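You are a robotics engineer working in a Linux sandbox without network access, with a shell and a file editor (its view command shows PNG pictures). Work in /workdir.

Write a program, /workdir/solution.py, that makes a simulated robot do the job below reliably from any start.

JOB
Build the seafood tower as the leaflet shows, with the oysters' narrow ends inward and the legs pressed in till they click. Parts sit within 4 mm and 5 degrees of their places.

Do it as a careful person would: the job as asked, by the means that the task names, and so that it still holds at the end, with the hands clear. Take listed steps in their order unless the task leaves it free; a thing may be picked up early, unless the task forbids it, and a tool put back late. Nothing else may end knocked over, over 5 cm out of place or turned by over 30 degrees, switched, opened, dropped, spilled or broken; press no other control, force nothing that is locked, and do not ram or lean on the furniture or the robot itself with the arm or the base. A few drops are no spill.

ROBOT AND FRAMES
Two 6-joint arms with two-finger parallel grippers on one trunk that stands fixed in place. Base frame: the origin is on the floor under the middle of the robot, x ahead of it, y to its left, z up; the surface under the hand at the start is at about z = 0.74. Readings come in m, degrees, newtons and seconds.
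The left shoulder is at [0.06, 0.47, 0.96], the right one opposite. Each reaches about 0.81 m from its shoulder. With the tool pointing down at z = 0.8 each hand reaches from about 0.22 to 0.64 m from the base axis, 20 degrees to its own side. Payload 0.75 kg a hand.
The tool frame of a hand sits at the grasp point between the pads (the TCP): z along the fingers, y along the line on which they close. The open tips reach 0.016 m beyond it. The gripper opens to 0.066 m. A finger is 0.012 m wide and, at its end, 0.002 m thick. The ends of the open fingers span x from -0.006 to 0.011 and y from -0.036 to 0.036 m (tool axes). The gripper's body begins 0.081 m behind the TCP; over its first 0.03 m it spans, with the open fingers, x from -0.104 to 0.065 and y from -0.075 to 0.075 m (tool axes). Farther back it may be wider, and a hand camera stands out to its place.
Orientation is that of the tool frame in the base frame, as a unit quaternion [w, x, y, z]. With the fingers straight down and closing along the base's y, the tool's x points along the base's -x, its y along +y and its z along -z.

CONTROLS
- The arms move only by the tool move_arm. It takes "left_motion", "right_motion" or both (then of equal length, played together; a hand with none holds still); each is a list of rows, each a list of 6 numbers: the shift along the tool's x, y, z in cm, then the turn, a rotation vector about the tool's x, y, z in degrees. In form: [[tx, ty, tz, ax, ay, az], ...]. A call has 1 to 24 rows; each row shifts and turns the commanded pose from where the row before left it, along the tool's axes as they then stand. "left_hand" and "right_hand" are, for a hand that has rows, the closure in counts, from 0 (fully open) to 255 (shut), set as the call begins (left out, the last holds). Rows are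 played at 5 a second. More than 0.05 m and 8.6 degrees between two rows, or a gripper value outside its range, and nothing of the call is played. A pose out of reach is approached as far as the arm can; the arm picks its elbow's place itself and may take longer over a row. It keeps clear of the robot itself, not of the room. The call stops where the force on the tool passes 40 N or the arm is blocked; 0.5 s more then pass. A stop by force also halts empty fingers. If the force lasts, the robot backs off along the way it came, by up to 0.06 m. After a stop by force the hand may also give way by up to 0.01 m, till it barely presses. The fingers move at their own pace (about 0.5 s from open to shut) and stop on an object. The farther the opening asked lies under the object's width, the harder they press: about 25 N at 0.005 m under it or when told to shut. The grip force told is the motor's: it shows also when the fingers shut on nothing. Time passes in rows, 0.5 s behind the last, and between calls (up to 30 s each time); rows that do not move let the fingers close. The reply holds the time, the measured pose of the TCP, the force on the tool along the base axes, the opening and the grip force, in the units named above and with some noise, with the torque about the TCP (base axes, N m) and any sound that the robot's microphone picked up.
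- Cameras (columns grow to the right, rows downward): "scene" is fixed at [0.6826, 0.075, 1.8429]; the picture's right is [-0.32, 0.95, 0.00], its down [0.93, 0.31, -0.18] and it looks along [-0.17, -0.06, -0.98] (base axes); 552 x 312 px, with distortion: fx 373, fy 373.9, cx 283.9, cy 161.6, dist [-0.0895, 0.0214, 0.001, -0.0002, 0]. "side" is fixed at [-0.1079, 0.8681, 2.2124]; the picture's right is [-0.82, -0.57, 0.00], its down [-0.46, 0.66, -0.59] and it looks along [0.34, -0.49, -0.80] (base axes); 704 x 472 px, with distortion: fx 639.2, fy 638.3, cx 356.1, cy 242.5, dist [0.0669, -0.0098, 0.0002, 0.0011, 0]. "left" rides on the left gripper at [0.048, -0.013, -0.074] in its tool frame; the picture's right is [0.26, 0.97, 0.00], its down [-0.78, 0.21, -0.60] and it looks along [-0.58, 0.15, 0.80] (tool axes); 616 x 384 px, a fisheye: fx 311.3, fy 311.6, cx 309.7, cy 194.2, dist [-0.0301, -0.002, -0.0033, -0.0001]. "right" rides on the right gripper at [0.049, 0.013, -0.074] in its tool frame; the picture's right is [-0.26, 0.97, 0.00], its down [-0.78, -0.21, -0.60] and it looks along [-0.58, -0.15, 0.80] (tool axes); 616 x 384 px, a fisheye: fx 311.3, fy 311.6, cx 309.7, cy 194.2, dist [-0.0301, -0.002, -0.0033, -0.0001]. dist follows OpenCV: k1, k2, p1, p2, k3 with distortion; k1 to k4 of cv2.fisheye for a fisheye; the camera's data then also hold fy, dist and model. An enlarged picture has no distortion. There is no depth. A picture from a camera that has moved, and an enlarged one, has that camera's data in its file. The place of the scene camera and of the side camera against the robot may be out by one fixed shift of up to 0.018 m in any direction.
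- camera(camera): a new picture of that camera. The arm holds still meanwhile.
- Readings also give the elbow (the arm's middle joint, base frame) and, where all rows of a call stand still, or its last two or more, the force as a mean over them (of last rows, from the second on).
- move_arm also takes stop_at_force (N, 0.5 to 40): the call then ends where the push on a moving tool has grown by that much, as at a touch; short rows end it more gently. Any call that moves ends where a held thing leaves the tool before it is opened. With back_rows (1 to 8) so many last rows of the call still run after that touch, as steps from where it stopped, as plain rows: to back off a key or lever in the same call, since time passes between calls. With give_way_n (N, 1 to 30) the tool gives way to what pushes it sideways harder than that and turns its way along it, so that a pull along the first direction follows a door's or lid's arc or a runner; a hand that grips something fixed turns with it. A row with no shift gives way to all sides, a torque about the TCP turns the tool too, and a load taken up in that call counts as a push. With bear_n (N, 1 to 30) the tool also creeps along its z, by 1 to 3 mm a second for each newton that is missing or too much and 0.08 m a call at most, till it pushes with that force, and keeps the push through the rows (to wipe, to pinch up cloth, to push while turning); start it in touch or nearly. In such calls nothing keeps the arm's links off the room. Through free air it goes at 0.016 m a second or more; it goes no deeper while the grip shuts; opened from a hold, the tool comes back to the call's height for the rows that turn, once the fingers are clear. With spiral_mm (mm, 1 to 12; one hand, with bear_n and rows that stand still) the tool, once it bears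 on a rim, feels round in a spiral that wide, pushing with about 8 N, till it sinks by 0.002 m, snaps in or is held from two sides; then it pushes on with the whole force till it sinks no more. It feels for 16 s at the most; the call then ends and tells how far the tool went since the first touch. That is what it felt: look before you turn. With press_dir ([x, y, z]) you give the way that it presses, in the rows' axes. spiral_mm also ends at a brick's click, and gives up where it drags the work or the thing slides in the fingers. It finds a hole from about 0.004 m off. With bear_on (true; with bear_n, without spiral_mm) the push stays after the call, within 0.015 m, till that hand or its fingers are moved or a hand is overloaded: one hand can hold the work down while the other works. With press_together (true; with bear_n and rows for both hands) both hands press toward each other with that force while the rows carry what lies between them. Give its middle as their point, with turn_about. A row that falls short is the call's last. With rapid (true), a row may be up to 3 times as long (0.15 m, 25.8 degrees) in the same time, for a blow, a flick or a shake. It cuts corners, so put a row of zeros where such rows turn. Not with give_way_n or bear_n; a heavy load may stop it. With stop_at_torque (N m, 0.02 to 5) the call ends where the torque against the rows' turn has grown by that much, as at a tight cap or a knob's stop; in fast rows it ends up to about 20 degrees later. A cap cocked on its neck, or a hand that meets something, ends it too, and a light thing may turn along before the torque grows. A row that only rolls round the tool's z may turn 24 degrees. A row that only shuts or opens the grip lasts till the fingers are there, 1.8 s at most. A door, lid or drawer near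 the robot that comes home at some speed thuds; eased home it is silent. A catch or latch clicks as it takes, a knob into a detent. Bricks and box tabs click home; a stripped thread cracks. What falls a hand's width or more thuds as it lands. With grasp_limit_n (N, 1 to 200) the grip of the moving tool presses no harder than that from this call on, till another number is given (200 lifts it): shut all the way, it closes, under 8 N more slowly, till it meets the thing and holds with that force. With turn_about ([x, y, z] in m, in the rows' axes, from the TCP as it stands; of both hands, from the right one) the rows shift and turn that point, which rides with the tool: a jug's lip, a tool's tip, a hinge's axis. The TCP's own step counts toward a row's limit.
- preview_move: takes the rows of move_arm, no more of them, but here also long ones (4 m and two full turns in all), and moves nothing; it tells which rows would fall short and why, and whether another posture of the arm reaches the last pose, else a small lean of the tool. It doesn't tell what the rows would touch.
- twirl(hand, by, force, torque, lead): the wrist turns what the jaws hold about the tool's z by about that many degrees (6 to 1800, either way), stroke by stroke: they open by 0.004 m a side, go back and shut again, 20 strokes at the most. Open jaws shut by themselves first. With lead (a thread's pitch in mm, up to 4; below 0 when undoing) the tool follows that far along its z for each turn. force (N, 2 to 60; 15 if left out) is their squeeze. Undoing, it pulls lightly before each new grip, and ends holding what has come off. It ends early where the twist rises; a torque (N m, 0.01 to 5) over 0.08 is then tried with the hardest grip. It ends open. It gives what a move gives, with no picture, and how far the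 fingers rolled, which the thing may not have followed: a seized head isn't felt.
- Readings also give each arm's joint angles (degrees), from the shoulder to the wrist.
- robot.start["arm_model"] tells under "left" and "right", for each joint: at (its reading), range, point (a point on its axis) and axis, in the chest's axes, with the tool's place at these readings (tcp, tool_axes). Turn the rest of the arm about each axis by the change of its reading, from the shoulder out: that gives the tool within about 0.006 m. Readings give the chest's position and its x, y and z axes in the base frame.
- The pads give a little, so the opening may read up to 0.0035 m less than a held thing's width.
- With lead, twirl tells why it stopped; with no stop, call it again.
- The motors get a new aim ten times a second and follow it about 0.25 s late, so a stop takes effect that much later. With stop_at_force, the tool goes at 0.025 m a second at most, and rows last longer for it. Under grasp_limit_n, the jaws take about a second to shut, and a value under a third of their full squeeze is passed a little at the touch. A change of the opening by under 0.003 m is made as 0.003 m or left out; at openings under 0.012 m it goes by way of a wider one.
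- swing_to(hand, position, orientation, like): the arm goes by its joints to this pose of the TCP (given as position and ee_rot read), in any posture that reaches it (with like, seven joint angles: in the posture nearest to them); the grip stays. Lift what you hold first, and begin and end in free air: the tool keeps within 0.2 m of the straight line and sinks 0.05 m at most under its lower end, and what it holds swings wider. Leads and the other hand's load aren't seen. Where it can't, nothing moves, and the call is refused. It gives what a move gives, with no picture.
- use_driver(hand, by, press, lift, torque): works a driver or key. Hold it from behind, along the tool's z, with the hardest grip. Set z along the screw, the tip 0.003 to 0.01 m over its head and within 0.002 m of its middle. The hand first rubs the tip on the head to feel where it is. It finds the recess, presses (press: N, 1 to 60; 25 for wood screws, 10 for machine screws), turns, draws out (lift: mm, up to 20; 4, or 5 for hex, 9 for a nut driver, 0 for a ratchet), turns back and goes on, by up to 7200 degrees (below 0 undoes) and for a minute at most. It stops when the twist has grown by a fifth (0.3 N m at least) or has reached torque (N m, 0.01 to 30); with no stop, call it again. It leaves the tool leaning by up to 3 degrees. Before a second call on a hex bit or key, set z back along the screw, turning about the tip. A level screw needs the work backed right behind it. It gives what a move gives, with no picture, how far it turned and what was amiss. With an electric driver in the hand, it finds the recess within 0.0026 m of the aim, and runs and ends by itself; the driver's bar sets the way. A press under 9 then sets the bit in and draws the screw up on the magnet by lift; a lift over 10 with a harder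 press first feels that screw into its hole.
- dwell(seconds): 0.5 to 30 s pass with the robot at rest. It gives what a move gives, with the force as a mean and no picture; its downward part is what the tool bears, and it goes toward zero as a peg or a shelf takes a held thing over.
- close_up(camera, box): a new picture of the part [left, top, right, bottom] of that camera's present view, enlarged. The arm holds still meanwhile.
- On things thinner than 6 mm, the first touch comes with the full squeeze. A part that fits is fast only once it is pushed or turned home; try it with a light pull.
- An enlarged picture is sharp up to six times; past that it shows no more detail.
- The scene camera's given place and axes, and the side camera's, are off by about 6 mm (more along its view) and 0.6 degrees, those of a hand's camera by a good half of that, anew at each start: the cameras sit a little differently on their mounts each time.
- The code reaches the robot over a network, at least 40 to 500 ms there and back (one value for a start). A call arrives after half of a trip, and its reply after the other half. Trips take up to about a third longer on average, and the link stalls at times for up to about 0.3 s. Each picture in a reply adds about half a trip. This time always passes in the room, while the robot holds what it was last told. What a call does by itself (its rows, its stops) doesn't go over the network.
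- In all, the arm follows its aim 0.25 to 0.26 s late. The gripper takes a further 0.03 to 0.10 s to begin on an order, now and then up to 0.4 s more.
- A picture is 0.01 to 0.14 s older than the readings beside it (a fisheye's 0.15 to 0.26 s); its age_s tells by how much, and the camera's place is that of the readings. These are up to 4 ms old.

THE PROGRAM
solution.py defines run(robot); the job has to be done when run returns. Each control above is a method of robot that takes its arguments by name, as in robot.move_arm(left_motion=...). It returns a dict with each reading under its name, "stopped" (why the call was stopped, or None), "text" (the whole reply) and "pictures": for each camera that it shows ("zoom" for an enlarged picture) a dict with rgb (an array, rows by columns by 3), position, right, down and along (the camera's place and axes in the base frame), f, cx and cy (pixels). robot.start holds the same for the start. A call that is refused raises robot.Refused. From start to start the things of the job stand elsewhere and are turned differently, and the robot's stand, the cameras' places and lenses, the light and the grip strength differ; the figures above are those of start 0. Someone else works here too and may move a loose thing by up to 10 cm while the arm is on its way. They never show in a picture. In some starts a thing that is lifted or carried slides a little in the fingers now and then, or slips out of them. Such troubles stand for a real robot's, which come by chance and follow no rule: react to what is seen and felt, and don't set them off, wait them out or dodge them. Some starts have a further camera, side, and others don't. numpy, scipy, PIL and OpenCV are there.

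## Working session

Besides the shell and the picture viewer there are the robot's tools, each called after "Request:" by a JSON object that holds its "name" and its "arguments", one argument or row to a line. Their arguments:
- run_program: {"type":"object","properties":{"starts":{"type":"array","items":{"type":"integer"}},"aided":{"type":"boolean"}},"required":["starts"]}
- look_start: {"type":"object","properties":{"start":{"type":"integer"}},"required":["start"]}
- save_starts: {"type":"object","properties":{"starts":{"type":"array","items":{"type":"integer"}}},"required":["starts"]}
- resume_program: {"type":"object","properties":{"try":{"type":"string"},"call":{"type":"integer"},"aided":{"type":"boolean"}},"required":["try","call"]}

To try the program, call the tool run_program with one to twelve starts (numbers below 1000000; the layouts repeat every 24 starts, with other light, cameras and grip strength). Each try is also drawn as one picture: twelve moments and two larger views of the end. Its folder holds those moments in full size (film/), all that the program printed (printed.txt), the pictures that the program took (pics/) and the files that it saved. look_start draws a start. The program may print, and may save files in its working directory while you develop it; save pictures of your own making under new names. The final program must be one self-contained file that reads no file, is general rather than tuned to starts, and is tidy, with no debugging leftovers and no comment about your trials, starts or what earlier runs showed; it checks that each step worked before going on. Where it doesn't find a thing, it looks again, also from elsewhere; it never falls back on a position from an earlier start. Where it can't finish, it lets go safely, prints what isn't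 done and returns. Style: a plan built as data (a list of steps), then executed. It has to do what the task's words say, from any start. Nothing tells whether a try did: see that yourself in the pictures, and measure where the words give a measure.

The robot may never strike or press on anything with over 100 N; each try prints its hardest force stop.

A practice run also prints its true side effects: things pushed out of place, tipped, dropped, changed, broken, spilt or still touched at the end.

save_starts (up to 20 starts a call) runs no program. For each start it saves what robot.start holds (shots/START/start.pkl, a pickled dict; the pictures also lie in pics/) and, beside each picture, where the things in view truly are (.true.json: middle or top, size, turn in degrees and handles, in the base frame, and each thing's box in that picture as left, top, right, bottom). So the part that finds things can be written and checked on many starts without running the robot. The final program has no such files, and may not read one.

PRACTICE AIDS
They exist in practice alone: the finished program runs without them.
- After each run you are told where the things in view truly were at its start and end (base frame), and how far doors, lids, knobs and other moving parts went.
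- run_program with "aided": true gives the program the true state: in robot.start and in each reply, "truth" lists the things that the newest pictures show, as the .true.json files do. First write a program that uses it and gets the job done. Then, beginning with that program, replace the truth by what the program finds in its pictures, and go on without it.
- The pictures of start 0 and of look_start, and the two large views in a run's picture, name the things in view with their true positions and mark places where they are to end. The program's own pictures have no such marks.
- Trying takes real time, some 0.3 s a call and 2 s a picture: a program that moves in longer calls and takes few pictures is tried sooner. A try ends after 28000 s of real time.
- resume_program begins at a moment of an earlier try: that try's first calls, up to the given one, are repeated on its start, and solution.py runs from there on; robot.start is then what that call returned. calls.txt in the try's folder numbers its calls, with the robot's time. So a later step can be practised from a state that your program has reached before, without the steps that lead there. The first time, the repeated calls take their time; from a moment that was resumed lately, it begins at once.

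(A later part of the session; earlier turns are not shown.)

```bash
cd /workdir/dev/src; cat p6_job.py
```

```text
# ---------------------------------------------------------------- the scene

class Thing:
    """A part, with its pose on whatever carries it: another part, a hand, or (None) the table."""

    def __init__(self, kind, frame, carrier=None):
        self.kind, self.step = kind, None
        self.taken_from, self.gripped, self.located = frame, 0.0, False
        self.put(frame, carrier)

    def put(self, frame, carrier):
        self.carrier, self.local = carrier, inverse(carrier.frame) @ frame if carrier else frame

    @property
    def frame(self):
        return self.carrier.frame @ self.local if self.carrier else self.local

    @property
    def held(self):
        return isinstance(self.carrier, Arm)

    @property
    def upset(self):
        return self.kind is not self.kind.proper

    @property
    def slipped(self):
        return self.carrier.gap < 0.55 * self.gripped

    def bodies(self):
        return [carry(self.frame, body) for body in self.kind.solids]


# Likely errors of a pose: mm along and degrees about its axes.
ROUGH = (20, 20, 20, 5, 5, 5)
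FOUND = (6, 6, 2.5, 1.5, 1.5, 10)
LYING = (6, 6, 2.5, 1, 1, 10)
TIPPED = (6, 6, 3, 8, 8, 10)
ROLLED = (4, 4, 3, 20, 2, 3)
STANDING = (3, 3, 2, 0.5, 0.5, 1)
UPRIGHT = (8, 8, 0.7, 0.01, 0.01, 0.01)
WOBBLY = (0.5, 0.5, 1.5, 3, 3, 0.01)
HELD = (3, 3, 3, 5, 5, 5)
HELD_ROD = (1.5, 1.5, 2, 4, 4, 0.01)
BED_HEIGHT = {PLATTER: 20 * MM, DISH: 10.5 * MM}
BED_RADIUS = {PLATTER: 141 * MM, DISH: 84 * MM}
TRAY, TALLEST = TABLE + 3 * MM, 0.15
STAND_FRONT, STAND_TOP, TRUNK_FRONT = 0.197, 0.785, 0.142
AROUND = oval(0, 0, 0, 10, count=6)
# Points to look at, ahead of the platter and to the hand's side, and the spin of the hand for each.
SWEEP = [[(-0.06, 0.32, 0), (0.1, 0.32, 0)], [(0, 0.42, 70), (0.2, 0.3, -45)], [(-0.1, 0.24, -60), (0.1, 0.24, -90)],
         [(0.18, 0.42, 20), (-0.1, 0.42, 30)], [(0, 0.05, 0), (0, 0.3, 120)], [(0.05, 0.55, 0)]]


class Scene:
    """Knows what stands where, takes the hands about among it, and looks."""

    def __init__(self, robot, counts):
        self.robot, self.counts = robot, counts
        self.arms = [Arm(robot, hand) for hand in ("right", "left")]
        self.things, self.platter, self.surveyed = [], None, False
        self.bare = np.zeros(MAP_SHAPE, bool)
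        self.caution, self.examined = 0.0, []

    def of_kind(self, kind):
        return [thing for thing in self.things if thing.kind.proper is kind]

    def load_of(self, arm):
        return next((thing for thing in self.things if thing.carrier is arm), None)

    def lacking(self):
        return [kind for kind, count in self.counts.items() if len(self.of_kind(kind)) < count]

    def nearest_arm(self, frame):
        return min(self.arms, key=lambda arm: np.linalg.norm(frame[:3, 3] - SHOULDER[arm.hand]) + bool(self.load_of(arm)))

    def room(self, without=None):
        """The room, between the robot's stand and the leaning leaflet. Till the survey ends, all may be tall."""
        x, y = self.platter.frame[:2, 3]
        groups = [thing.bodies() for thing in self.things if thing is not without and not thing.held]
        slab = np.array([(0, -1, 0), (2, -1, 0), (2, 0, 0), (0, 0, 0)])
        groups.append([slab + [x + 0.23 + 0.018 * i, y + 0.2, TABLE + 0.05 * (i + 1)] for i in range(6)])
        over_stand = pose((0.25, 0, 0.78), downward(0))
        margin = self.caution + max(0.25 - forward(arm.hand, arm.joints(over_stand))[0, 3] for arm in self.arms)
        groups.append([slab * [-1, 2, 1] + [STAND_FRONT + margin, 1, STAND_TOP + self.caution]])
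        if not self.surveyed:
            groups.append([slab * 3 + [-1, 1, TABLE + TALLEST]])
        return Room(groups, TRUNK_FRONT + margin)

    def floors(self):
        """What a part may lie on, the highest first, with the height of each."""
        dishes = sorted(self.of_kind(DISH) + [self.platter], key=lambda dish: -dish.frame[2, 3])
        return [(dish, dish.frame[2, 3] + BED_HEIGHT[dish.kind]) for dish in dishes if not dish.held] + [(None, TRAY)]

    def floor_under(self, frame):
        return next(floor for floor, height in self.floors() if floor is None or (
            apart(floor.frame, frame) < BED_RADIUS[floor.kind] and frame[2, 3] > height - 12 * MM))

    def rests(self, room, thing):
        """Where a thing can wait for another grasp: at its own place, or on bare table that suits both arms."""
        bare = cv2.morphologyEx(self.bare.astype(np.uint8), cv2.MORPH_CLOSE, disc(4 * MM)) * (room.tight < TABLE + MM)
        spare = cv2.distanceTransform(bare, cv2.DIST_L2, 5)[::3, ::3] * CELL - thing.kind.radius
        rows, columns = np.nonzero(spare > 5 * MM)
        spots = np.c_[np.c_[columns, rows] * 3 * CELL + MAP_CORNER, np.full(len(rows), TABLE)]
        reach = np.max([np.linalg.norm(spots - shoulder, axis=1) for shoulder in SHOULDER.values()], 0)
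        own = thing.taken_from if thing.held else thing.frame
        chosen = [own[:3, 3]] * bool(thing.kind.depth or not len(spots) or self.floor_under(own) is None)
        for spot in [] if thing.kind.depth else spots[np.argsort(reach + 6 * np.maximum(18 * MM - spare[rows, columns], 0))]:
            if len(chosen) < 7 and all(np.linalg.norm(spot - other) > 0.025 for other in chosen):
                chosen.append(spot)
        return [pose(spot, rot_z(yaw)) for spot in chosen for yaw in (ROUND[::4] if thing.kind in (POT, LEMON) else ROUND)]

    # ------------------------------------------------------------ moving

    def travel(self, arm, tool, gap=None):
        """Takes a hand to a pose, once the other hand is out of the way."""
        for other in self.arms:
            if other is not arm:
                self.park(other)
        self.cross(arm, arm.within_reach(tool), gap)

    def park(self, arm):
        if not arm.parked:
            self.cross(arm, pose((0.33, 0.44 * SIDE[arm.hand], 0.99 + 0.03 * bool(self.load_of(arm))), downward(0)))
            arm.parked = True

    def cross(self, arm, tool, gap=None):
        """Goes up, across and down, as low as is safe."""
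        room, start, load = self.room(), arm.frame, self.load_of(arm)
        points = hand_points(round(max(arm.gap, gap or 0), 3))
        if load:
            points = np.vstack([points] + [carry(load.local, body) for body in load.kind.solids])
        for clearance in (25 * MM, 8 * MM):
            for height in np.arange(min(start[2, 3], tool[2, 3]), 1.2, 0.01):
                over = [arm.within_limits(raised(end, max(height - end[2, 3], 0))) for end in (start, tool)]
                across = np.array([over[0]] + arm.route(*over, start=over[0], step=0.015))
                if arm.reaches(across[1:]).all() and room.clearances(across, points)[3].min() > clearance:
                    corners = [over[0]] * bool(height > start[2, 3]) + [over[1]] * bool(height > tool[2, 3])
                    arm.go(*corners, tool)
                    if gap and abs(gap - arm.gap) > 2 * MM:
                        arm.grip(gap)
                    return
        raise Trouble(f"no free way for the {arm.hand} hand")

    # ------------------------------------------------------------ looking

    def look_at(self, arm, point, distance, spin=0, lean=0, tip=20, unhidden=False):
        """Looks at a point from the free pose that comes nearest to the given spin and lean of the hand, if asked
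        with nothing in the line of sight. The hand is tipped so that the camera looks more nearly straight down."""
        aim = unit(np.array([-0.4, 0.1 * SIDE[arm.hand], 0.9]))
        heading, room = bearing(arm.hand, point), self.room()
        line = arm.mount[:3, 3] + np.arange(0, distance - 0.035, 0.008)[:, None] * aim
        options = [(s, t) for s in range(-165, 166, 15) for t in range(-30, 51, 5)]
        options.sort(key=lambda option: abs(option[0] - spin) + 2.5 * abs(option[1] - lean))
        for extra, strict in [(0, True)] * unhidden + [(extra, False) for extra in (0, 0.05, 0.1, 0.2)]:
            for s, t in options:
                rotation = downward(heading, t * DEG) @ rot_z(s * DEG) @ rot_y(tip * DEG)
                tool = pose(point - rotation @ (aim * (distance + extra) + arm.mount[:3, 3]), rotation)
                if (arm.reaches(tool) and room.clearances(tool, hand_points(OPENING)).min() > 15 * MM
                        and not (strict and min(room.clearances(shifted(tool, side), line)[3] for side in AROUND) < 0)):
                    self.travel(arm, tool)
                    return arm.look()
        raise Trouble("no place to look from")

    def measure(self, view, thing, slack, reach=6 * MM, guess=None, hidden=(), outline=None):
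        """Fits a thing to a view, leaving out what may stand in front of it."""
        guess, outline = thing.frame if guess is None else guess, outline or thing.kind.outline
        level = guess[2, 3] + outline[0].points[0, 2] + 12 * MM
        hidden = [*hidden] + [body for other in self.things if other is not thing
                              for body in other.bodies() if body[:, 2].max() > level]
        hidden += [carry(guess, DISH.solids[1])] * (thing.kind is DISH)
        if thing.kind is LEG and slack in (FOUND, LYING, TIPPED):
            slack = UPRIGHT
        fit = Fit([view.without(hidden)], outline, guess, slack, reach, inverse(thing.local)[:3, 3] * thing.held)
        note_fit(view, hidden, thing.kind, guess, slack, reach, fit)  # dev
        return fit

    def find_platter(self, views):
        """The platter's pose in the view that shows it best, or None."""
        fits = [Fit([view], PLATTER.outline, guess, ROUGH, 12 * MM) for view in views
                for _, guess in search(view, PLATTER.face, np.array([0.45, 0, TABLE]), 0.45,
                                       np.arange(-60, 60, 4) * DEG, PLATTER.grain, 2)]
        best = max(fits, key=lambda fit: fit.matched * fit.share)
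        return best.frame if best.good(0.4, 80) else None

    def likenesses(self, view, kind, centre, half, count):
        """Where things round centre look like a kind: score, pose, floor, and the view without other kinds."""
        others = [body for thing in self.things if thing.kind is not kind or thing.step
                  for body in thing.bodies() if np.ptp(body[:, 0]) < 0.1]
        yaws = np.arange(-kind.period / 2, kind.period / 2, 6 * DEG) if kind.period else [0.0]
        for floor, height in self.floors()[0 if self.surveyed and not kind.depth else -1:]:
            middle = np.array([*(centre if floor is None else floor.frame[:3, 3])[:2], height])
            if np.abs(middle - centre)[:2].max() < half + 0.1:
                free = view.without([body for body in others if body[:, 2].max() > height])
                for score, guess in search(free, kind.face, middle, half if floor is None else 0.15, yaws, kind.grain, count):
                    if score > 0.25 and (kind is DISH or self.floor_under(raised(guess, 0.02 * (floor is None))) is floor):
                        yield score, guess, floor, free

    def spot(self, view, kind, centre, half):
        """Notes the loose things of a kind that show round centre, the clearest first."""
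        candidates = []
        for _, guess, floor, free in self.likenesses(view, kind, centre, half, 14):
            fit = Fit([free], kind.outline, guess, UPRIGHT if kind is LEG else FOUND, 2.5 * kind.grain + 2 * MM)
            candidates.append((fit.matched * fit.share, flat(*fit.frame[:2, 3], guess[2, 3], yaw_of(fit.frame)), floor, free))
        seen = []
        for _, frame, floor, free in sorted(candidates, key=lambda candidate: -candidate[0]):
            known = [thing for thing in self.of_kind(kind) if apart(thing.frame, frame) < 25 * MM]
            thing = known[0] if known else Thing(kind, frame, floor)
            if thing.step or thing.upset or thing in seen:
                continue
            fit = self.measure(free, thing, FOUND, 3 * MM, frame, [body for other in seen for body in other.bodies()])
            steep = unit(view.frame[:3, 3] - frame[:3, 3])[2] > 0.72
            if steep and fit.shown > (0.55 if floor else 0.75) and fit.good(kind.sure - 0.15 * bool(floor)):
                thing.put(levelled(fit.frame), floor)
                seen.append(thing)
                self.things += [thing] * (not known)

    def resembling(self, view, kind, centre, half, shunned=()):
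        """What looks like a part that is not known yet, however it may lie, the likeliest first."""
        shunned = [*shunned] + [thing.frame for thing in self.of_kind(kind)]
        found = [(score, Thing(form, guess, floor), free) for form in kind.forms
                 for score, guess, floor, free in self.likenesses(view, form, centre, half, 4)
                 if score > 0.6 and all(apart(guess, frame) > 15 * MM for frame in shunned)]
        return sorted(found, key=lambda likeness: -likeness[0])

    def hunt(self, arm, view, kind, centre, half):
        """Takes a near look at what most resembles a lacking part in a view, and notes it if it is that part."""
        for _, suspect, _ in self.resembling(view, kind, centre, half, self.examined)[:1]:
            note("hunt", suspect.kind.name, suspect.frame[:3, 3] / MM)  # dev
            self.examined.append(suspect.frame)
            near = self.look_at(arm, raised(suspect.frame, 0.01)[:3, 3], 0.16, unhidden=True)
            least, best = 0.52, None
            for score, thing, free in self.resembling(near, kind, suspect.frame[:3, 3], 0.05)[:5]:
                fit = max((self.measure(free, thing, TIPPED if thing.kind is kind else FOUND, reach * MM,
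                                        thing.frame @ flat(0, 0, 0, turn * DEG))
                           for turn in (0, -8, 8, 172, 180, 188) for reach in (2, 4)), key=lambda fit: fit.matched)
                note("  near", thing.kind.name, score, fit.share, fit.shown)  # dev
                if fit.shown > 0.6 and score * fit.share > least:
                    least, best = score * fit.share, thing
                    thing.put(levelled(fit.frame) if thing.upset else fit.frame, thing.carrier)
            self.things += [best] * bool(best)

    def note_bare_table(self, view):
        """Marks where the table round the platter shows its own colour."""
        image, clear, points = view.on_plane(self.platter.frame[:3, 3], 0.32, CELL)
        blue = clear & is_colour(image, "counter")
        if blue.sum() > 500:
            red, yellow = tint(image)
            blue &= np.hypot(red - np.median(red[blue]), yellow - np.median(yellow[blue])) < 0.15
            cells = cells_of(points[blue])
            self.bare[cells[:, 1], cells[:, 0]] = True

    def calibrate(self, arm):
        """Learns an arm's errors from pictures of the platter out of different postures."""
        centre = self.platter.frame[:3, 3]
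        toward = (SHOULDER[arm.hand] - centre) * [1, 1, 0]
        point = centre + unit(toward) * max(np.linalg.norm(toward) - 0.58, 0.02)
        views, sightings = [], []
        for spin, lean, distance in [(0, 0, 0.32), (-80, 0, 0.26), (-15, 30, 0.3), (80, 0, 0.26), (20, -20, 0.26),
                                     (-45, 10, 0.3), (45, 10, 0.3), (0, 10, 0.36)]:
            view = self.look_at(arm, point, distance, spin, lean, tip=0)
            fit = Fit([view], PLATTER.outline, self.platter.frame, ROUGH, 10 * MM)
            if not fit.good(0.7, 100):
                guess = self.find_platter([view])
                if guess is None:
                    continue
                thirds = wrap(yaw_of(self.platter.frame) - yaw_of(guess)) / PLATTER.period
                if abs(thirds - round(thirds)) > 0.125:
                    continue
                fit = Fit([view], PLATTER.outline, guess @ flat(0, 0, 0, PLATTER.period * round(thirds)), ROUGH, 4 * MM)
            note_fit(view, [], PLATTER, self.platter.frame, ROUGH, 10 * MM, fit)  # dev
            if fit.good(0.55, 100):
                views.append(view)
                sightings.append((arm.reading, inverse(view.frame) @ fit.frame))
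                self.note_bare_table(view.seen_at(self.platter.frame @ inverse(sightings[-1][1])))
                arm.calibrate(sightings, self.platter.frame)
                if len(views) >= 5 and arm.find_fingers(views):
                    arm.mount = arm.calibrate(sightings, self.platter.frame)
                    return
        raise Trouble(f"the {arm.hand} hand's camera does not show the platter well")

    def survey(self, kinds):
        """Looks over the table till all parts of these kinds are found."""
        for arm, (x, y, spin) in [(arm, stop) for stops in SWEEP for arm in self.arms[::-1] for stop in stops]:
            wanted = [kind for kind in self.lacking() if kind in kinds]
            if not wanted:
                return
            point = self.platter.frame[:3, 3] + [x, y * SIDE[arm.hand], 0]
            view = self.look_at(arm, point, 0.33, spin * SIDE[arm.hand])
            for kind in wanted:
                self.spot(view, kind, point, 0.25)
                if self.surveyed and kind in self.lacking():
                    self.hunt(arm, view, kind, point, 0.25)
            note("survey", arm.hand, x, y, [kind.name for kind in self.lacking()])  # dev

    def get_ready(self):
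        pictures = self.robot.start["pictures"]
        frame = self.find_platter([View(picture, white_balance(picture["rgb"])) for picture in pictures.values()])
        if frame is None:
            raise Trouble("the platter is not to be seen")
        self.platter = Thing(PLATTER, flat(*frame[:2, 3], TABLE, yaw_of(frame)))
        self.things.append(self.platter)
        for arm in self.arms:
            self.calibrate(arm)
        self.survey(self.lacking())
        self.surveyed = True

    def recheck(self, arm, thing, view=None):
        """Finds a thing anew from near by: in the given view if enough of it shows there, else from above.
        Gives the view. A slight tilt is taken for an error of sight."""
        reach = (12 if thing.kind is LEG else 4 if thing.upset else 8) * MM
        fit = view and self.measure(view, thing, LYING, reach)
        if not view or (fit.shown < 0.6 and not (fit.shown > 0.4 and fit.good(0.8))):
            top = carry(thing.frame, thing.kind.face[0].points.mean(0))
            view = self.look_at(arm, top, 0.14 if thing.kind is LEG else 0.16, unhidden=thing.kind is not LEG)
            fit = self.measure(view, thing, LYING, reach)
        if not fit.good(0.42 if thing.upset else 0.55, 12):
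            self.lose(arm, thing, view)
            raise Trouble(f"the {thing.kind.name} was not where it had been")
        tipped = self.measure(view, thing, TIPPED, 3 * MM, fit.frame)
        tilted = tilt_of(tipped.frame) > 4.5 * DEG and not thing.upset
        thing.put(tipped.frame if tilted else levelled(fit.frame), thing.carrier)
        return view

    def note_roll(self, arm, thing):
        """Looks whether a thing is tilted about its long axis, which only shows from the side."""
        top = thing.kind.face[0].points[0, 2] * UP
        across = wrap(bearing(arm.hand, thing.frame[:3, 3]) - yaw_of(thing.frame) - 90 * DEG, np.pi)
        view = self.look_at(arm, carry(thing.frame, top), 0.15, across / DEG, tip=-10, unhidden=True)
        fit = self.measure(view, thing, ROLLED)
        roll = np.arcsin(fit.frame[2, 1])
        note("roll", roll / DEG, fit.share, fit.shown, unit(carry(inverse(thing.frame), view.frame[:3, 3])))  # dev
        if fit.good(0.7, 30) and abs(roll) > 9 * DEG:
            thing.put(levelled(thing.frame) @ pose(top, rot_x(roll)) @ pose(-top), thing.carrier)

    def lose(self, arm, thing, view=None):
        """Forgets a thing and looks for it: round the place where it was, then everywhere."""
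        floor, kind, views = self.floor_under(thing.frame), thing.kind.proper, []
        point = np.array([*thing.frame[:2, 3], floor.frame[2, 3] if floor else TABLE])
        self.things.remove(thing)
        self.examined = []
        if view:
            self.spot(view, kind, point, 0.15)
        for spin in (0, 75, -75):
            if kind in self.lacking():
                views.append(self.look_at(arm, point, 0.27, spin, unhidden=True))
                self.spot(views[-1], kind, point, 0.2)
        for view in views * 2:
            if kind in self.lacking():
                self.hunt(arm, view, kind, point, 0.2)
        self.survey([kind])

    def locate(self, arm, base, spin=0):
        """Finds the platter or the dish anew from above, even if it has been moved. Gives the view."""
        for turn in (0, 70, -70):
            view = self.look_at(arm, base.frame[:3, 3], 0.3 if base is self.platter else 0.2, spin + turn)
            fit = self.measure(view, base, FOUND, 8 * MM)
            least = 60 if base is self.platter else 25
            if not fit.good(0.6, least):
                rim = base.kind.outline[len(base.kind.face):][:1]
                middle = search(view, rim, base.frame[:3, 3], 0.14, [0.0], base.kind.grain, 1)[0][1]
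                fit = max((self.measure(view, base, FOUND, 8 * MM, middle @ flat(0, 0, 0, yaw_of(base.frame) + yaw))
                           for yaw in np.arange(-56, 57, 7) * DEG), key=lambda fit: fit.matched)
            if fit.good(0.5, least):
                base.put(levelled(fit.frame), base.carrier)
                return view.seen_at(base.frame @ inverse(fit.frame) @ view.frame)
        raise Trouble(f"the {base.kind.name} is not to be found")

    def sight(self, view, base):
        """Where the platter or the dish is for the hand that took this view. If too little of it shows,
        or it has just been located, that is where it was."""
        fit = self.measure(view, base, STANDING, 6 * MM)
        if fit.good(0.33, 15):
            return fit.frame
        if fit.open < 40 or base.located:
            return base.frame
        self.locate(self.nearest_arm(base.frame), base)
        base.located = True
        raise Trouble(f"the {base.kind.name} did not show where it should")

    def feel(self, view, thing):
        """Learns how a thing sits in the hand. Tells whether it showed."""
        if thing.slipped:
            raise Trouble(f"the {thing.kind.name} has slipped out of the fingers")
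        slack, outline = (HELD_ROD, LEG_FOOT) if thing.kind is LEG else (HELD, None)
        fit = self.measure(view, thing, slack, 8 * MM, outline=outline)
        if fit.open < 18:
            return False
        if not fit.good(0.55, 10):
            twists = np.arange(-45, 46, 15) if thing.kind.period == 2 * np.pi else [0]
            pivots = np.arange(-60, 61, 8) if thing.kind is LEG else (0, -12, 12, -25, 25)
            guesses = [raised(thing.carrier.frame @ pose(rotation=rot_y(pivot * DEG)) @ thing.local, -slid)
                       @ flat(0, 0, 0, twist * DEG) for slid in (0, 7 * MM) for pivot in pivots for twist in twists]
            other = max((self.measure(view, thing, slack, 6 * MM, guess, outline=outline) for guess in guesses),
                        key=lambda fit: fit.matched)
            fit = other if other.matched > 1.25 * fit.matched and other.good(0.55, 18) else fit
        if fit.good(0.4, 10):
            note("held", (inverse(thing.frame) @ fit.frame)[:3, 3] / MM, turn_of((inverse(thing.frame) @ fit.frame)[:3, :3]) / DEG)  # dev
            thing.put(fit.frame, thing.carrier)
        return fit.good(0.4, 10)
```

```bash
cd /workdir/dev/src; cat p7_job.py
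```

```text
# ---------------------------------------------------------------- the job

# What is allowed of a shift, a turn and a tilt.
TOLERANCE = np.array([4 * MM, 5 * DEG, 6.5 * DEG])
PIN_FORCES = (8, 15, 21, 26, 30, 33)
# Aims to try in turn for a peg that won't go in: mm toward the camera and across.
DITHER = [(0, 0), (0, 0), (2.5, 0), (-2.5, 0), (0, 2.5), (0, -2.5), (4, 0), (-4, 0)]


class Job(Scene):
    """The skills that the plan's steps call on."""

    def __init__(self, robot, plan):
        parts = [step.kind for step in plan if step.kind]
        super().__init__(robot, {kind: parts.count(kind) for kind in sorted(set(parts), key=lambda kind: -kind.radius)})
        self.plan, self.passed = plan, set()
        self.tries, self.taken = dict.fromkeys(plan, 0), {step: [] for step in plan}

    def undone(self):
        done = self.passed | {thing.step for thing in self.things}
        return [step for step in self.plan if step not in done]

    def work(self):
        """Takes the first step that is not done, again and again. A check may find earlier ones undone."""
        self.get_ready()
        while self.undone():
            step = self.undone()[0]
            self.tries[step] += 1
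            if self.tries[step] > 20:
                raise Trouble(f"gave up on: {step}")
            try:
                getattr(self, step.skill)(step)
            except Trouble as trouble:
                print(f"{step}: {trouble}")
                note("TROUBLE", trouble)  # dev
                self.tries[step] += 7 * isinstance(trouble, Missing)
                self.recover(trouble)
            checkpoint(self, step)  # dev

    def recover(self, trouble):
        """Notes what the hands still hold after a mishap, and looks for what they have lost."""
        self.caution += 8 * MM * isinstance(trouble, Cramped)
        for arm in self.arms:
            thing = self.load_of(arm)
            if thing:
                arm.hear(self.robot.dwell(seconds=1))
                if thing.slipped:
                    thing.put(thing.frame, None)
                    arm.grip(OPENING / 2)
                    self.lose(arm, thing)

    def finish(self):
        """Puts back what a hand still holds, and takes the hands clear."""
        for arm in sorted(self.arms, key=lambda arm: arm.parked) if self.platter else []:
            thing = self.load_of(arm)
            try:
                if thing:
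                    self.set_down(thing, self.bring(thing, self.planner(thing, [thing.taken_from]), final=False)[0])
                self.park(arm)
            except Trouble as trouble:
                print(f"the {arm.hand} hand could not be cleared: {trouble}")

    # ------------------------------------------------------------ taking and putting

    def choose(self, kind):
        """A loose thing of a kind: one that is in a hand, else the nearest that lies the right way up."""
        if all(thing.step for thing in self.of_kind(kind)):
            self.examined = []
            self.survey([kind])
        loose = [thing for thing in self.of_kind(kind) if not thing.step]
        if not loose:
            raise Missing(f"no {kind.name} is to be found")
        return min(loose, key=lambda thing: apart(thing.frame, self.platter.frame) + thing.upset - 2 * thing.held)

    def planner(self, thing, goals, tried=()):
        room = self.room(thing)
        return Planner(self.arms, room, thing.kind, goals, self.rests(room, thing), tried)

    def pick(self, thing, arm, grasp, width):
        kind, opening, expected = thing.kind, min(width + PICK_PLAY, OPENING), thing.frame
        back, view = flat(0, 0, -0.055), None
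        if kind is not LEG and not thing.upset:
            self.travel(arm, expected @ grasp @ back, opening)
            view = arm.look()
        looked_again = self.recheck(arm, thing, view) is not view
        if apart(thing.frame, expected) > 14 * MM or turn_between(thing.frame, expected) > 8 * DEG:
            raise Trouble(f"the {kind.name} has moved")
        tool = thing.frame @ grasp
        if kind is LEG:
            self.travel(arm, raised(tool, 0.095), opening)
            arm.go(raised(tool, 0.02))
        else:
            if looked_again:
                self.travel(arm, tool @ back, opening)
            arm.settle(tool @ flat(0, 0, -0.024), 3 * MM, 2)
        round_it = self.reach_round(arm, tool, width)
        if round_it:
            arm.clasp(kind.force)
        note("gap", arm.gap / MM)  # dev
        if not (round_it and 0.4 * width < arm.gap < width + 8 * MM):
            arm.grip(opening)
            self.back_off(arm)
            raise Trouble(f"the fingers did not get round the {kind.name}")
        thing.taken_from, thing.gripped = levelled(thing.frame), arm.gap
        thing.put(thing.frame, arm)
        arm.go(raised(arm.frame, 0.028), step=0.012)

    def reach_round(self, arm, tool, width):
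        """Takes the open fingers down to a grasp, or as far as a rim or the ice lets them, if need be less wide open.
        Tells whether that is far enough."""
        arm.creep(tool @ flat(0, 0, -0.009))
        for narrowed in (False, True):
            arm.settle(tool, 1.8 * MM, 3)
            height = arm.frame[2, 3] - tool[2, 3]
            note("pick", np.linalg.norm((arm.frame - tool)[:3, 3]) / MM, (arm.frame - tool)[:3, 3] / MM, arm.force[2])  # dev
            if arm.force[2] > TOUCH:
                arm.go(raised(tool, height + 1 * MM), trust=0)
            if height < 4 * MM or narrowed or arm.gap < width + 9 * MM:
                return height < 8 * MM and apart(arm.frame, tool) < 5 * MM
            arm.grip(width + 5 * MM)

    def bring(self, thing, planner, final=True):
        """Carries a thing over the best place for it. Gives its pose there, as this hand sees it, and whether
        that is a goal. A thing that doesn't show in the hand is only taken to a resting place."""
        arm, view = thing.carrier, None
        for _ in range(5):
            target, at_goal = planner.stop_for(arm, thing.local, final)
            hover = raised(target @ inverse(thing.local), 0.02 + thing.kind.depth)
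            if thing.kind is LEG:
                hover = shifted(hover, 0.022 * hover[:3, 1] + 0.02 * unit(hover[:3, 0] * [1, 1, 0]))
            hover = arm.within_reach(hover)
            if view and apart(hover, arm.frame) < 0.015 and turn_between(hover, arm.frame) < 10 * DEG:
                base = self.floor_under(target)
                if base and thing.kind is not DISH:
                    target = self.sight(view, base) @ inverse(base.frame) @ target
                return target, at_goal
            self.travel(arm, hover)
            view = arm.look()
            if not self.feel(view, thing):
                arm.go(raised(arm.frame, 0.04))
                view = arm.look()
                final &= self.feel(view, thing)
        raise Trouble(f"the {thing.kind.name} does not stay put in the hand")

    def lower(self, thing, target):
        """Brings a held thing straight down on a pose. Gives how far above it the thing was stopped."""
        arm, depth = thing.carrier, thing.kind.depth
        tool = aim = target @ inverse(thing.local)
        arm.creep(raised(tool, depth + 11 * MM))
        for _ in range(3):
            miss = arm.settle(raised(aim, depth + (4 * MM if depth else 6 * MM)), 1.5 * MM, 3, (1, 1, 0.3))
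            arm.go(raised(aim, depth - (3 * MM if depth else 1 * MM)), trust=0)
            note("place", miss / MM, (arm.frame - tool)[:3, 3] / MM, arm.force[2])  # dev
            miss = (arm.frame - tool)[:3, 3]
            caught = thing.kind is POT and miss[2] > 1.2 * MM
            if depth or (np.hypot(*miss[:2]) < 2 * MM and not caught):
                break
            aim = shifted(aim, -0.5 * np.clip(miss, -3 * MM, 3 * MM) * [1, 1, 0])
        height, stalls = arm.frame[2, 3] - tool[2, 3], 0
        while depth and height > 0.5 * MM and stalls < 2:
            arm.follow([arm.joints(raised(tool, max(height - 5 * MM, -2 * MM)))], trust=0, push=2.5 * stalls + 1)
            stalls = stalls + 1 if arm.frame[2, 3] - tool[2, 3] > height - 1.2 * MM else 0
            height = arm.frame[2, 3] - tool[2, 3]
            note("down", (arm.frame - tool)[:3, 3] / MM, arm.force[2])  # dev
        if depth:
            arm.follow([arm.joints(raised(tool, height - 0.5 * MM))], trust=0)
        return height

    def let_go(self, thing, frame):
        arm = thing.carrier
        thing.put(frame, self.floor_under(frame))
        for other in self.things:
            other.located = False
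        arm.grip(OPENING if thing.kind.depth else arm.gap + RELEASE_PLAY + 2 * MM)

    def back_off(self, arm):
        arm.go(arm.frame @ flat(0, 0, -0.03), arm.frame @ flat(0, 0, -0.055))

    def set_down(self, thing, target):
        arm = thing.carrier
        self.lower(thing, target)
        self.let_go(thing, flat(*thing.frame[:2, 3], target[2, 3], yaw_of(thing.frame)))
        self.back_off(arm)

    def fetch(self, step):
        """Takes a thing for a step one hop on its way. Gives it, with its pose at the goal once it hangs over that."""
        thing, base = self.choose(step.kind), self.of_kind(step.base)[0]
        goals = [base.frame @ step.place @ flat(0, 0, 0, turn) for turn in step.kind.turns]
        planner = self.planner(thing, goals, self.taken[step])
        if not thing.held:
            arm, grasp, width = planner.grasp_at(thing.frame)
            self.taken[step].append((arm, grasp))
            self.pick(thing, arm, grasp, width)
            self.feel(arm.look(), thing)
        target, at_goal = self.bring(thing, planner)
        if not at_goal:
            self.set_down(thing, target)
            return thing, None
        if thing.kind.depth:
            toward, across = np.array(DITHER[(self.tries[step] - 1) % len(DITHER)]) * MM
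            target = shifted(target, toward * unit(thing.carrier.frame[:3, 0] * [1, 1, 0]) + across * thing.carrier.frame[:3, 1])
        return thing, target

    def turn_over(self, thing, step):
        """Turns a thing that lies wrong the right way up over the table, and looks how it has come to lie."""
        planner = self.planner(thing, [], self.taken[step])
        if not thing.held:
            _, arm, grasp, width = planner.righting(planner.ways_to_take(thing.frame))[0]
            self.taken[step].append((arm, grasp))
            self.pick(thing, arm, grasp, width)
        arm = thing.carrier
        release = planner.righting([(0, arm, inverse(thing.local), arm.gap)])[1]
        self.travel(arm, raised(release, 0.02))
        arm.settle(release, 3 * MM, 2)
        arm.grip(OPENING)
        thing.put(flat(*thing.frame[:2, 3], TABLE), None)
        arm.go(raised(arm.frame, 0.04))
        self.lose(arm, thing)

    def misplacement(self, frame, step):
        """How far a pose on the step's base is off its place, as a part of what is allowed."""
        error = inverse(step.place) @ frame
        turn = abs(wrap(yaw_of(error), step.kind.period)) if step.kind.period else 0
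        note("result", step.kind.name[:2], error[:3, 3] / MM, turn_of(error[:3, :3]) / DEG)  # dev
        return max([np.linalg.norm(error[:2, 3]), turn, tilt_of(error)] / TOLERANCE)

    def in_place(self, thing, step):
        """Whether a thing lies well within what is allowed. Later tries may come out looser."""
        return (thing.carrier is self.of_kind(step.base)[0]
                and self.misplacement(thing.local, step) < min(0.63 + 0.035 * self.tries[step], 0.92))

    def verify(self, thing, step, arm=None):
        """Counts a step as done if a view from near by shows its thing in place: the view of the hand
        that has just let go of it, or a new one."""
        base, thing.step = self.of_kind(step.base)[0], None
        arm, view = arm or self.nearest_arm(thing.frame), arm and arm.look()
        view = self.recheck(arm, thing, view)
        thing.put(base.frame @ inverse(self.sight(view, base)) @ thing.frame, base)
        if thing.kind is MUSSEL and self.in_place(thing, step):
            self.note_roll(arm, thing)
        if self.in_place(thing, step):
            thing.step = step

    # ------------------------------------------------------------ the steps

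    def lay(self, step):
        """Lays a thing on its bed."""
        thing = self.choose(step.kind)
        if thing.upset:
            self.turn_over(thing, step)
        elif self.in_place(thing, step):
            self.verify(thing, step)
        else:
            thing, target = self.fetch(step)
            if target is not None:
                arm = thing.carrier
                self.set_down(thing, target)
                self.verify(thing, step, arm)

    def plug(self, step):
        """Stands a leg in its socket and presses it in till it clicks."""
        leg, seat = self.choose(LEG), self.platter.frame @ step.place
        if leg.held or apart(leg.frame, seat) > 8 * MM:
            leg, seat = self.fetch(step)
            if seat is None:
                return
            self.insert(leg, levelled(seat))
        firm_presses = 0
        for _ in range(4):
            if not any("snap" in arm.sounds or "click" in arm.sounds for arm in self.arms) and firm_presses < 2:
                firm_presses += self.press(leg)
            else:
                leg.put(self.platter.frame @ step.place, self.platter)
                leg.step = step
                return
        raise Trouble("the leg did not click")

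    def insert(self, leg, seat):
        arm = leg.carrier
        for each in self.arms:
            each.sounds = ""
        height = self.lower(leg, seat)
        if not -3 * MM < height < 11 * MM or apart(leg.frame, seat) > 7 * MM:
            arm.go(raised(arm.frame, 0.035 - height), step=0.012)
            raise Trouble("the leg did not go into its socket")
        self.let_go(leg, raised(seat, 2 * MM))

    def press(self, leg):
        """The leg would slide through a grip on its rod, so the fingers take its pin and bear on its shoulder.
        Tells whether it bore the full force."""
        def on_shoulder(frame, rotation):
            return pose(carry(frame, LEG_SHOULDER) - rotation @ [(3 - 7 * rotation[2, 0]) * MM, 0, 16 * MM], rotation)

        grasps, strain, _ = grasps_of(LEG)
        tools, room = np.array([on_shoulder(leg.frame, grasp[:3, :3]) for grasp in grasps]), self.room(leg)
        costs = np.array([awkwardness(arm, room, tools, OPENING / 2) + strain / 2 + 3 * turn_between(tools, arm.frame)
                          + 20 * arm.parked for arm in self.arms])
        if np.isinf(costs.min()):
            raise Trouble("the leg's top is out of reach")
        hand, choice = divmod(costs.argmin(), len(tools))
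        arm, rotation = self.arms[hand], tools[choice, :3, :3]
        note("presser", arm.hand, round(np.arcsin(rotation[2, 0]) / DEG), costs.min())  # dev
        self.travel(arm, raised(tools[choice], 25 * MM), OPENING / 2)
        view = arm.look()
        upright_leg = self.sight(view, self.platter) @ leg.local
        fit = self.measure(view, leg, WOBBLY, guess=upright_leg)
        top = on_shoulder(fit.frame if fit.good(0.3, 15) else upright_leg, rotation)
        arm.creep(raised(top, 10 * MM))
        arm.settle(raised(top, 3 * MM), 1.5 * MM, 3)
        arm.clasp()
        if arm.gap < 4 * MM and not fit.good(0.3, 15):
            self.lose(arm, leg)
            raise Trouble("the leg does not stand in its socket")
        tool, force = on_shoulder(upright_leg, rotation), 0
        note("pin", arm.gap / MM, (arm.frame - tool)[:3, 3] / MM)  # dev
        if 4 * MM < arm.gap < 10 * MM:
            for force in PIN_FORCES:
                height = arm.frame[2, 3] - tool[2, 3]
                arm.follow([arm.joints(raised(tool, height - 1 * MM))], trust=0, push=force)
                note("press", force, (arm.frame - tool)[:3, 3] / MM, arm.force[2])  # dev
                if arm.sounds or height < -9 * MM or arm.force[2] > 33:
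                    break
            force = arm.force[2]
            arm.follow([arm.joints(raised(tool, arm.frame[2, 3] - tool[2, 3]))], trust=0)
            note("off", (arm.frame - tool)[:3, 3] / MM, arm.force[2])  # dev
        arm.grip(OPENING / 2)
        return force > 28

    def mount(self, step):
        """Sets the dish's eyes over the legs' pins."""
        if not self.choose(DISH).held:
            self.locate(self.nearest_arm(self.choose(DISH).frame), self.platter)
        dish, target = self.fetch(step)
        if target is None:
            return
        arm = dish.carrier
        self.lower(dish, target)
        if not (self.feel(arm.look(), dish) and self.seated(dish.frame, target)):
            arm.go(raised(arm.frame, 0.025), step=0.012)
            raise Trouble("the dish did not come down over the pins")
        self.let_go(dish, dish.frame)
        self.back_off(arm)
        view = self.recheck(arm, dish, arm.look())
        if self.seated(self.measure(view, dish, LYING).frame, target):
            dish.put(levelled(dish.frame), self.platter)
            dish.step = step

    def seated(self, frame, target):
        heights = carry(inverse(target) @ frame, oval(0, 0, 0, 103, count=3))[:, 2]
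        note("seated", heights / MM, (inverse(target) @ frame)[:3, 3] / MM)  # dev
        return np.ptp(heights) < 6 * MM and heights.mean() < 6 * MM

    def check(self, step):
        """Looks whether all that lies on a base is still in place: from above, then from near by if in doubt."""
        base = self.of_kind(step.base)[0]
        doubtful = [thing for thing in self.things if thing.step and thing.step.skill == "lay" and thing.carrier is base]
        arm = next((arm for arm in self.arms if not arm.parked), self.nearest_arm(base.frame))
        for spin in (0, 90 * SIDE[arm.hand]):
            if doubtful:
                view = self.locate(arm, base, spin)
                for thing in list(doubtful):
                    fit = self.measure(view, thing, LYING)
                    if fit.shown > 0.7 and fit.good(0.55) and self.misplacement(inverse(base.frame) @ fit.frame, thing.step) < 0.75:
                        doubtful.remove(thing)
        for thing in doubtful:
            self.tries[thing.step] += 3
            self.verify(thing, thing.step)
        if all(thing.step for thing in doubtful):
            self.passed.add(step)


# ---------------------------------------------------------------- the plan

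class Step:
    """A skill, used on the platter or the dish: to put a part at a place (mm, degrees) on it, or to check it."""

    def __init__(self, skill, base, kind=None, at=(0, 0, 0), turn=0):
        self.skill, self.base, self.kind, self.turn = skill, base, kind, turn
        self.place = flat(0, 0, 0, turn * DEG) @ pose(np.array(at) * MM)

    def __str__(self):
        what = f"{self.kind.name} at {self.turn} degrees" if self.kind else "the parts"
        return f"{self.skill} {what} on the {self.base.name}"


PLAN = [
    Step("lay", PLATTER, POT, (0, 0, 20)),
    *[Step("lay", PLATTER, OYSTER, (95, 0, 20), turn) for turn in (330, 270, 30, 210, 90, 150)],
    Step("check", PLATTER),
    *[Step("lay", PLATTER, LEMON, (112, 0, 20), turn) for turn in (60, 300, 180)],
    Step("check", PLATTER),
    *[Step("plug", PLATTER, LEG, (103, 0, 18), turn) for turn in (0, 120, 240)],
    Step("check", PLATTER),
    Step("mount", PLATTER, DISH, (0, 0, 131)),
    *[Step("lay", DISH, PRAWN, (53.2, 1.5, 10.5), turn) for turn in (0, 240, 120)],
    Step("check", DISH),
    *[Step("lay", DISH, MUSSEL, (51, 0, 10.5), turn) for turn in (300, 60, 180)],
    Step("check", DISH),
]


def run(robot):
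    job = Job(robot, PLAN)
    try:
        job.work()
    except (Trouble, robot.Refused) as trouble:
        print(f"stopping: {trouble}")
    job.finish()
    for step in job.undone():
        print(f"not done: {step}")
```

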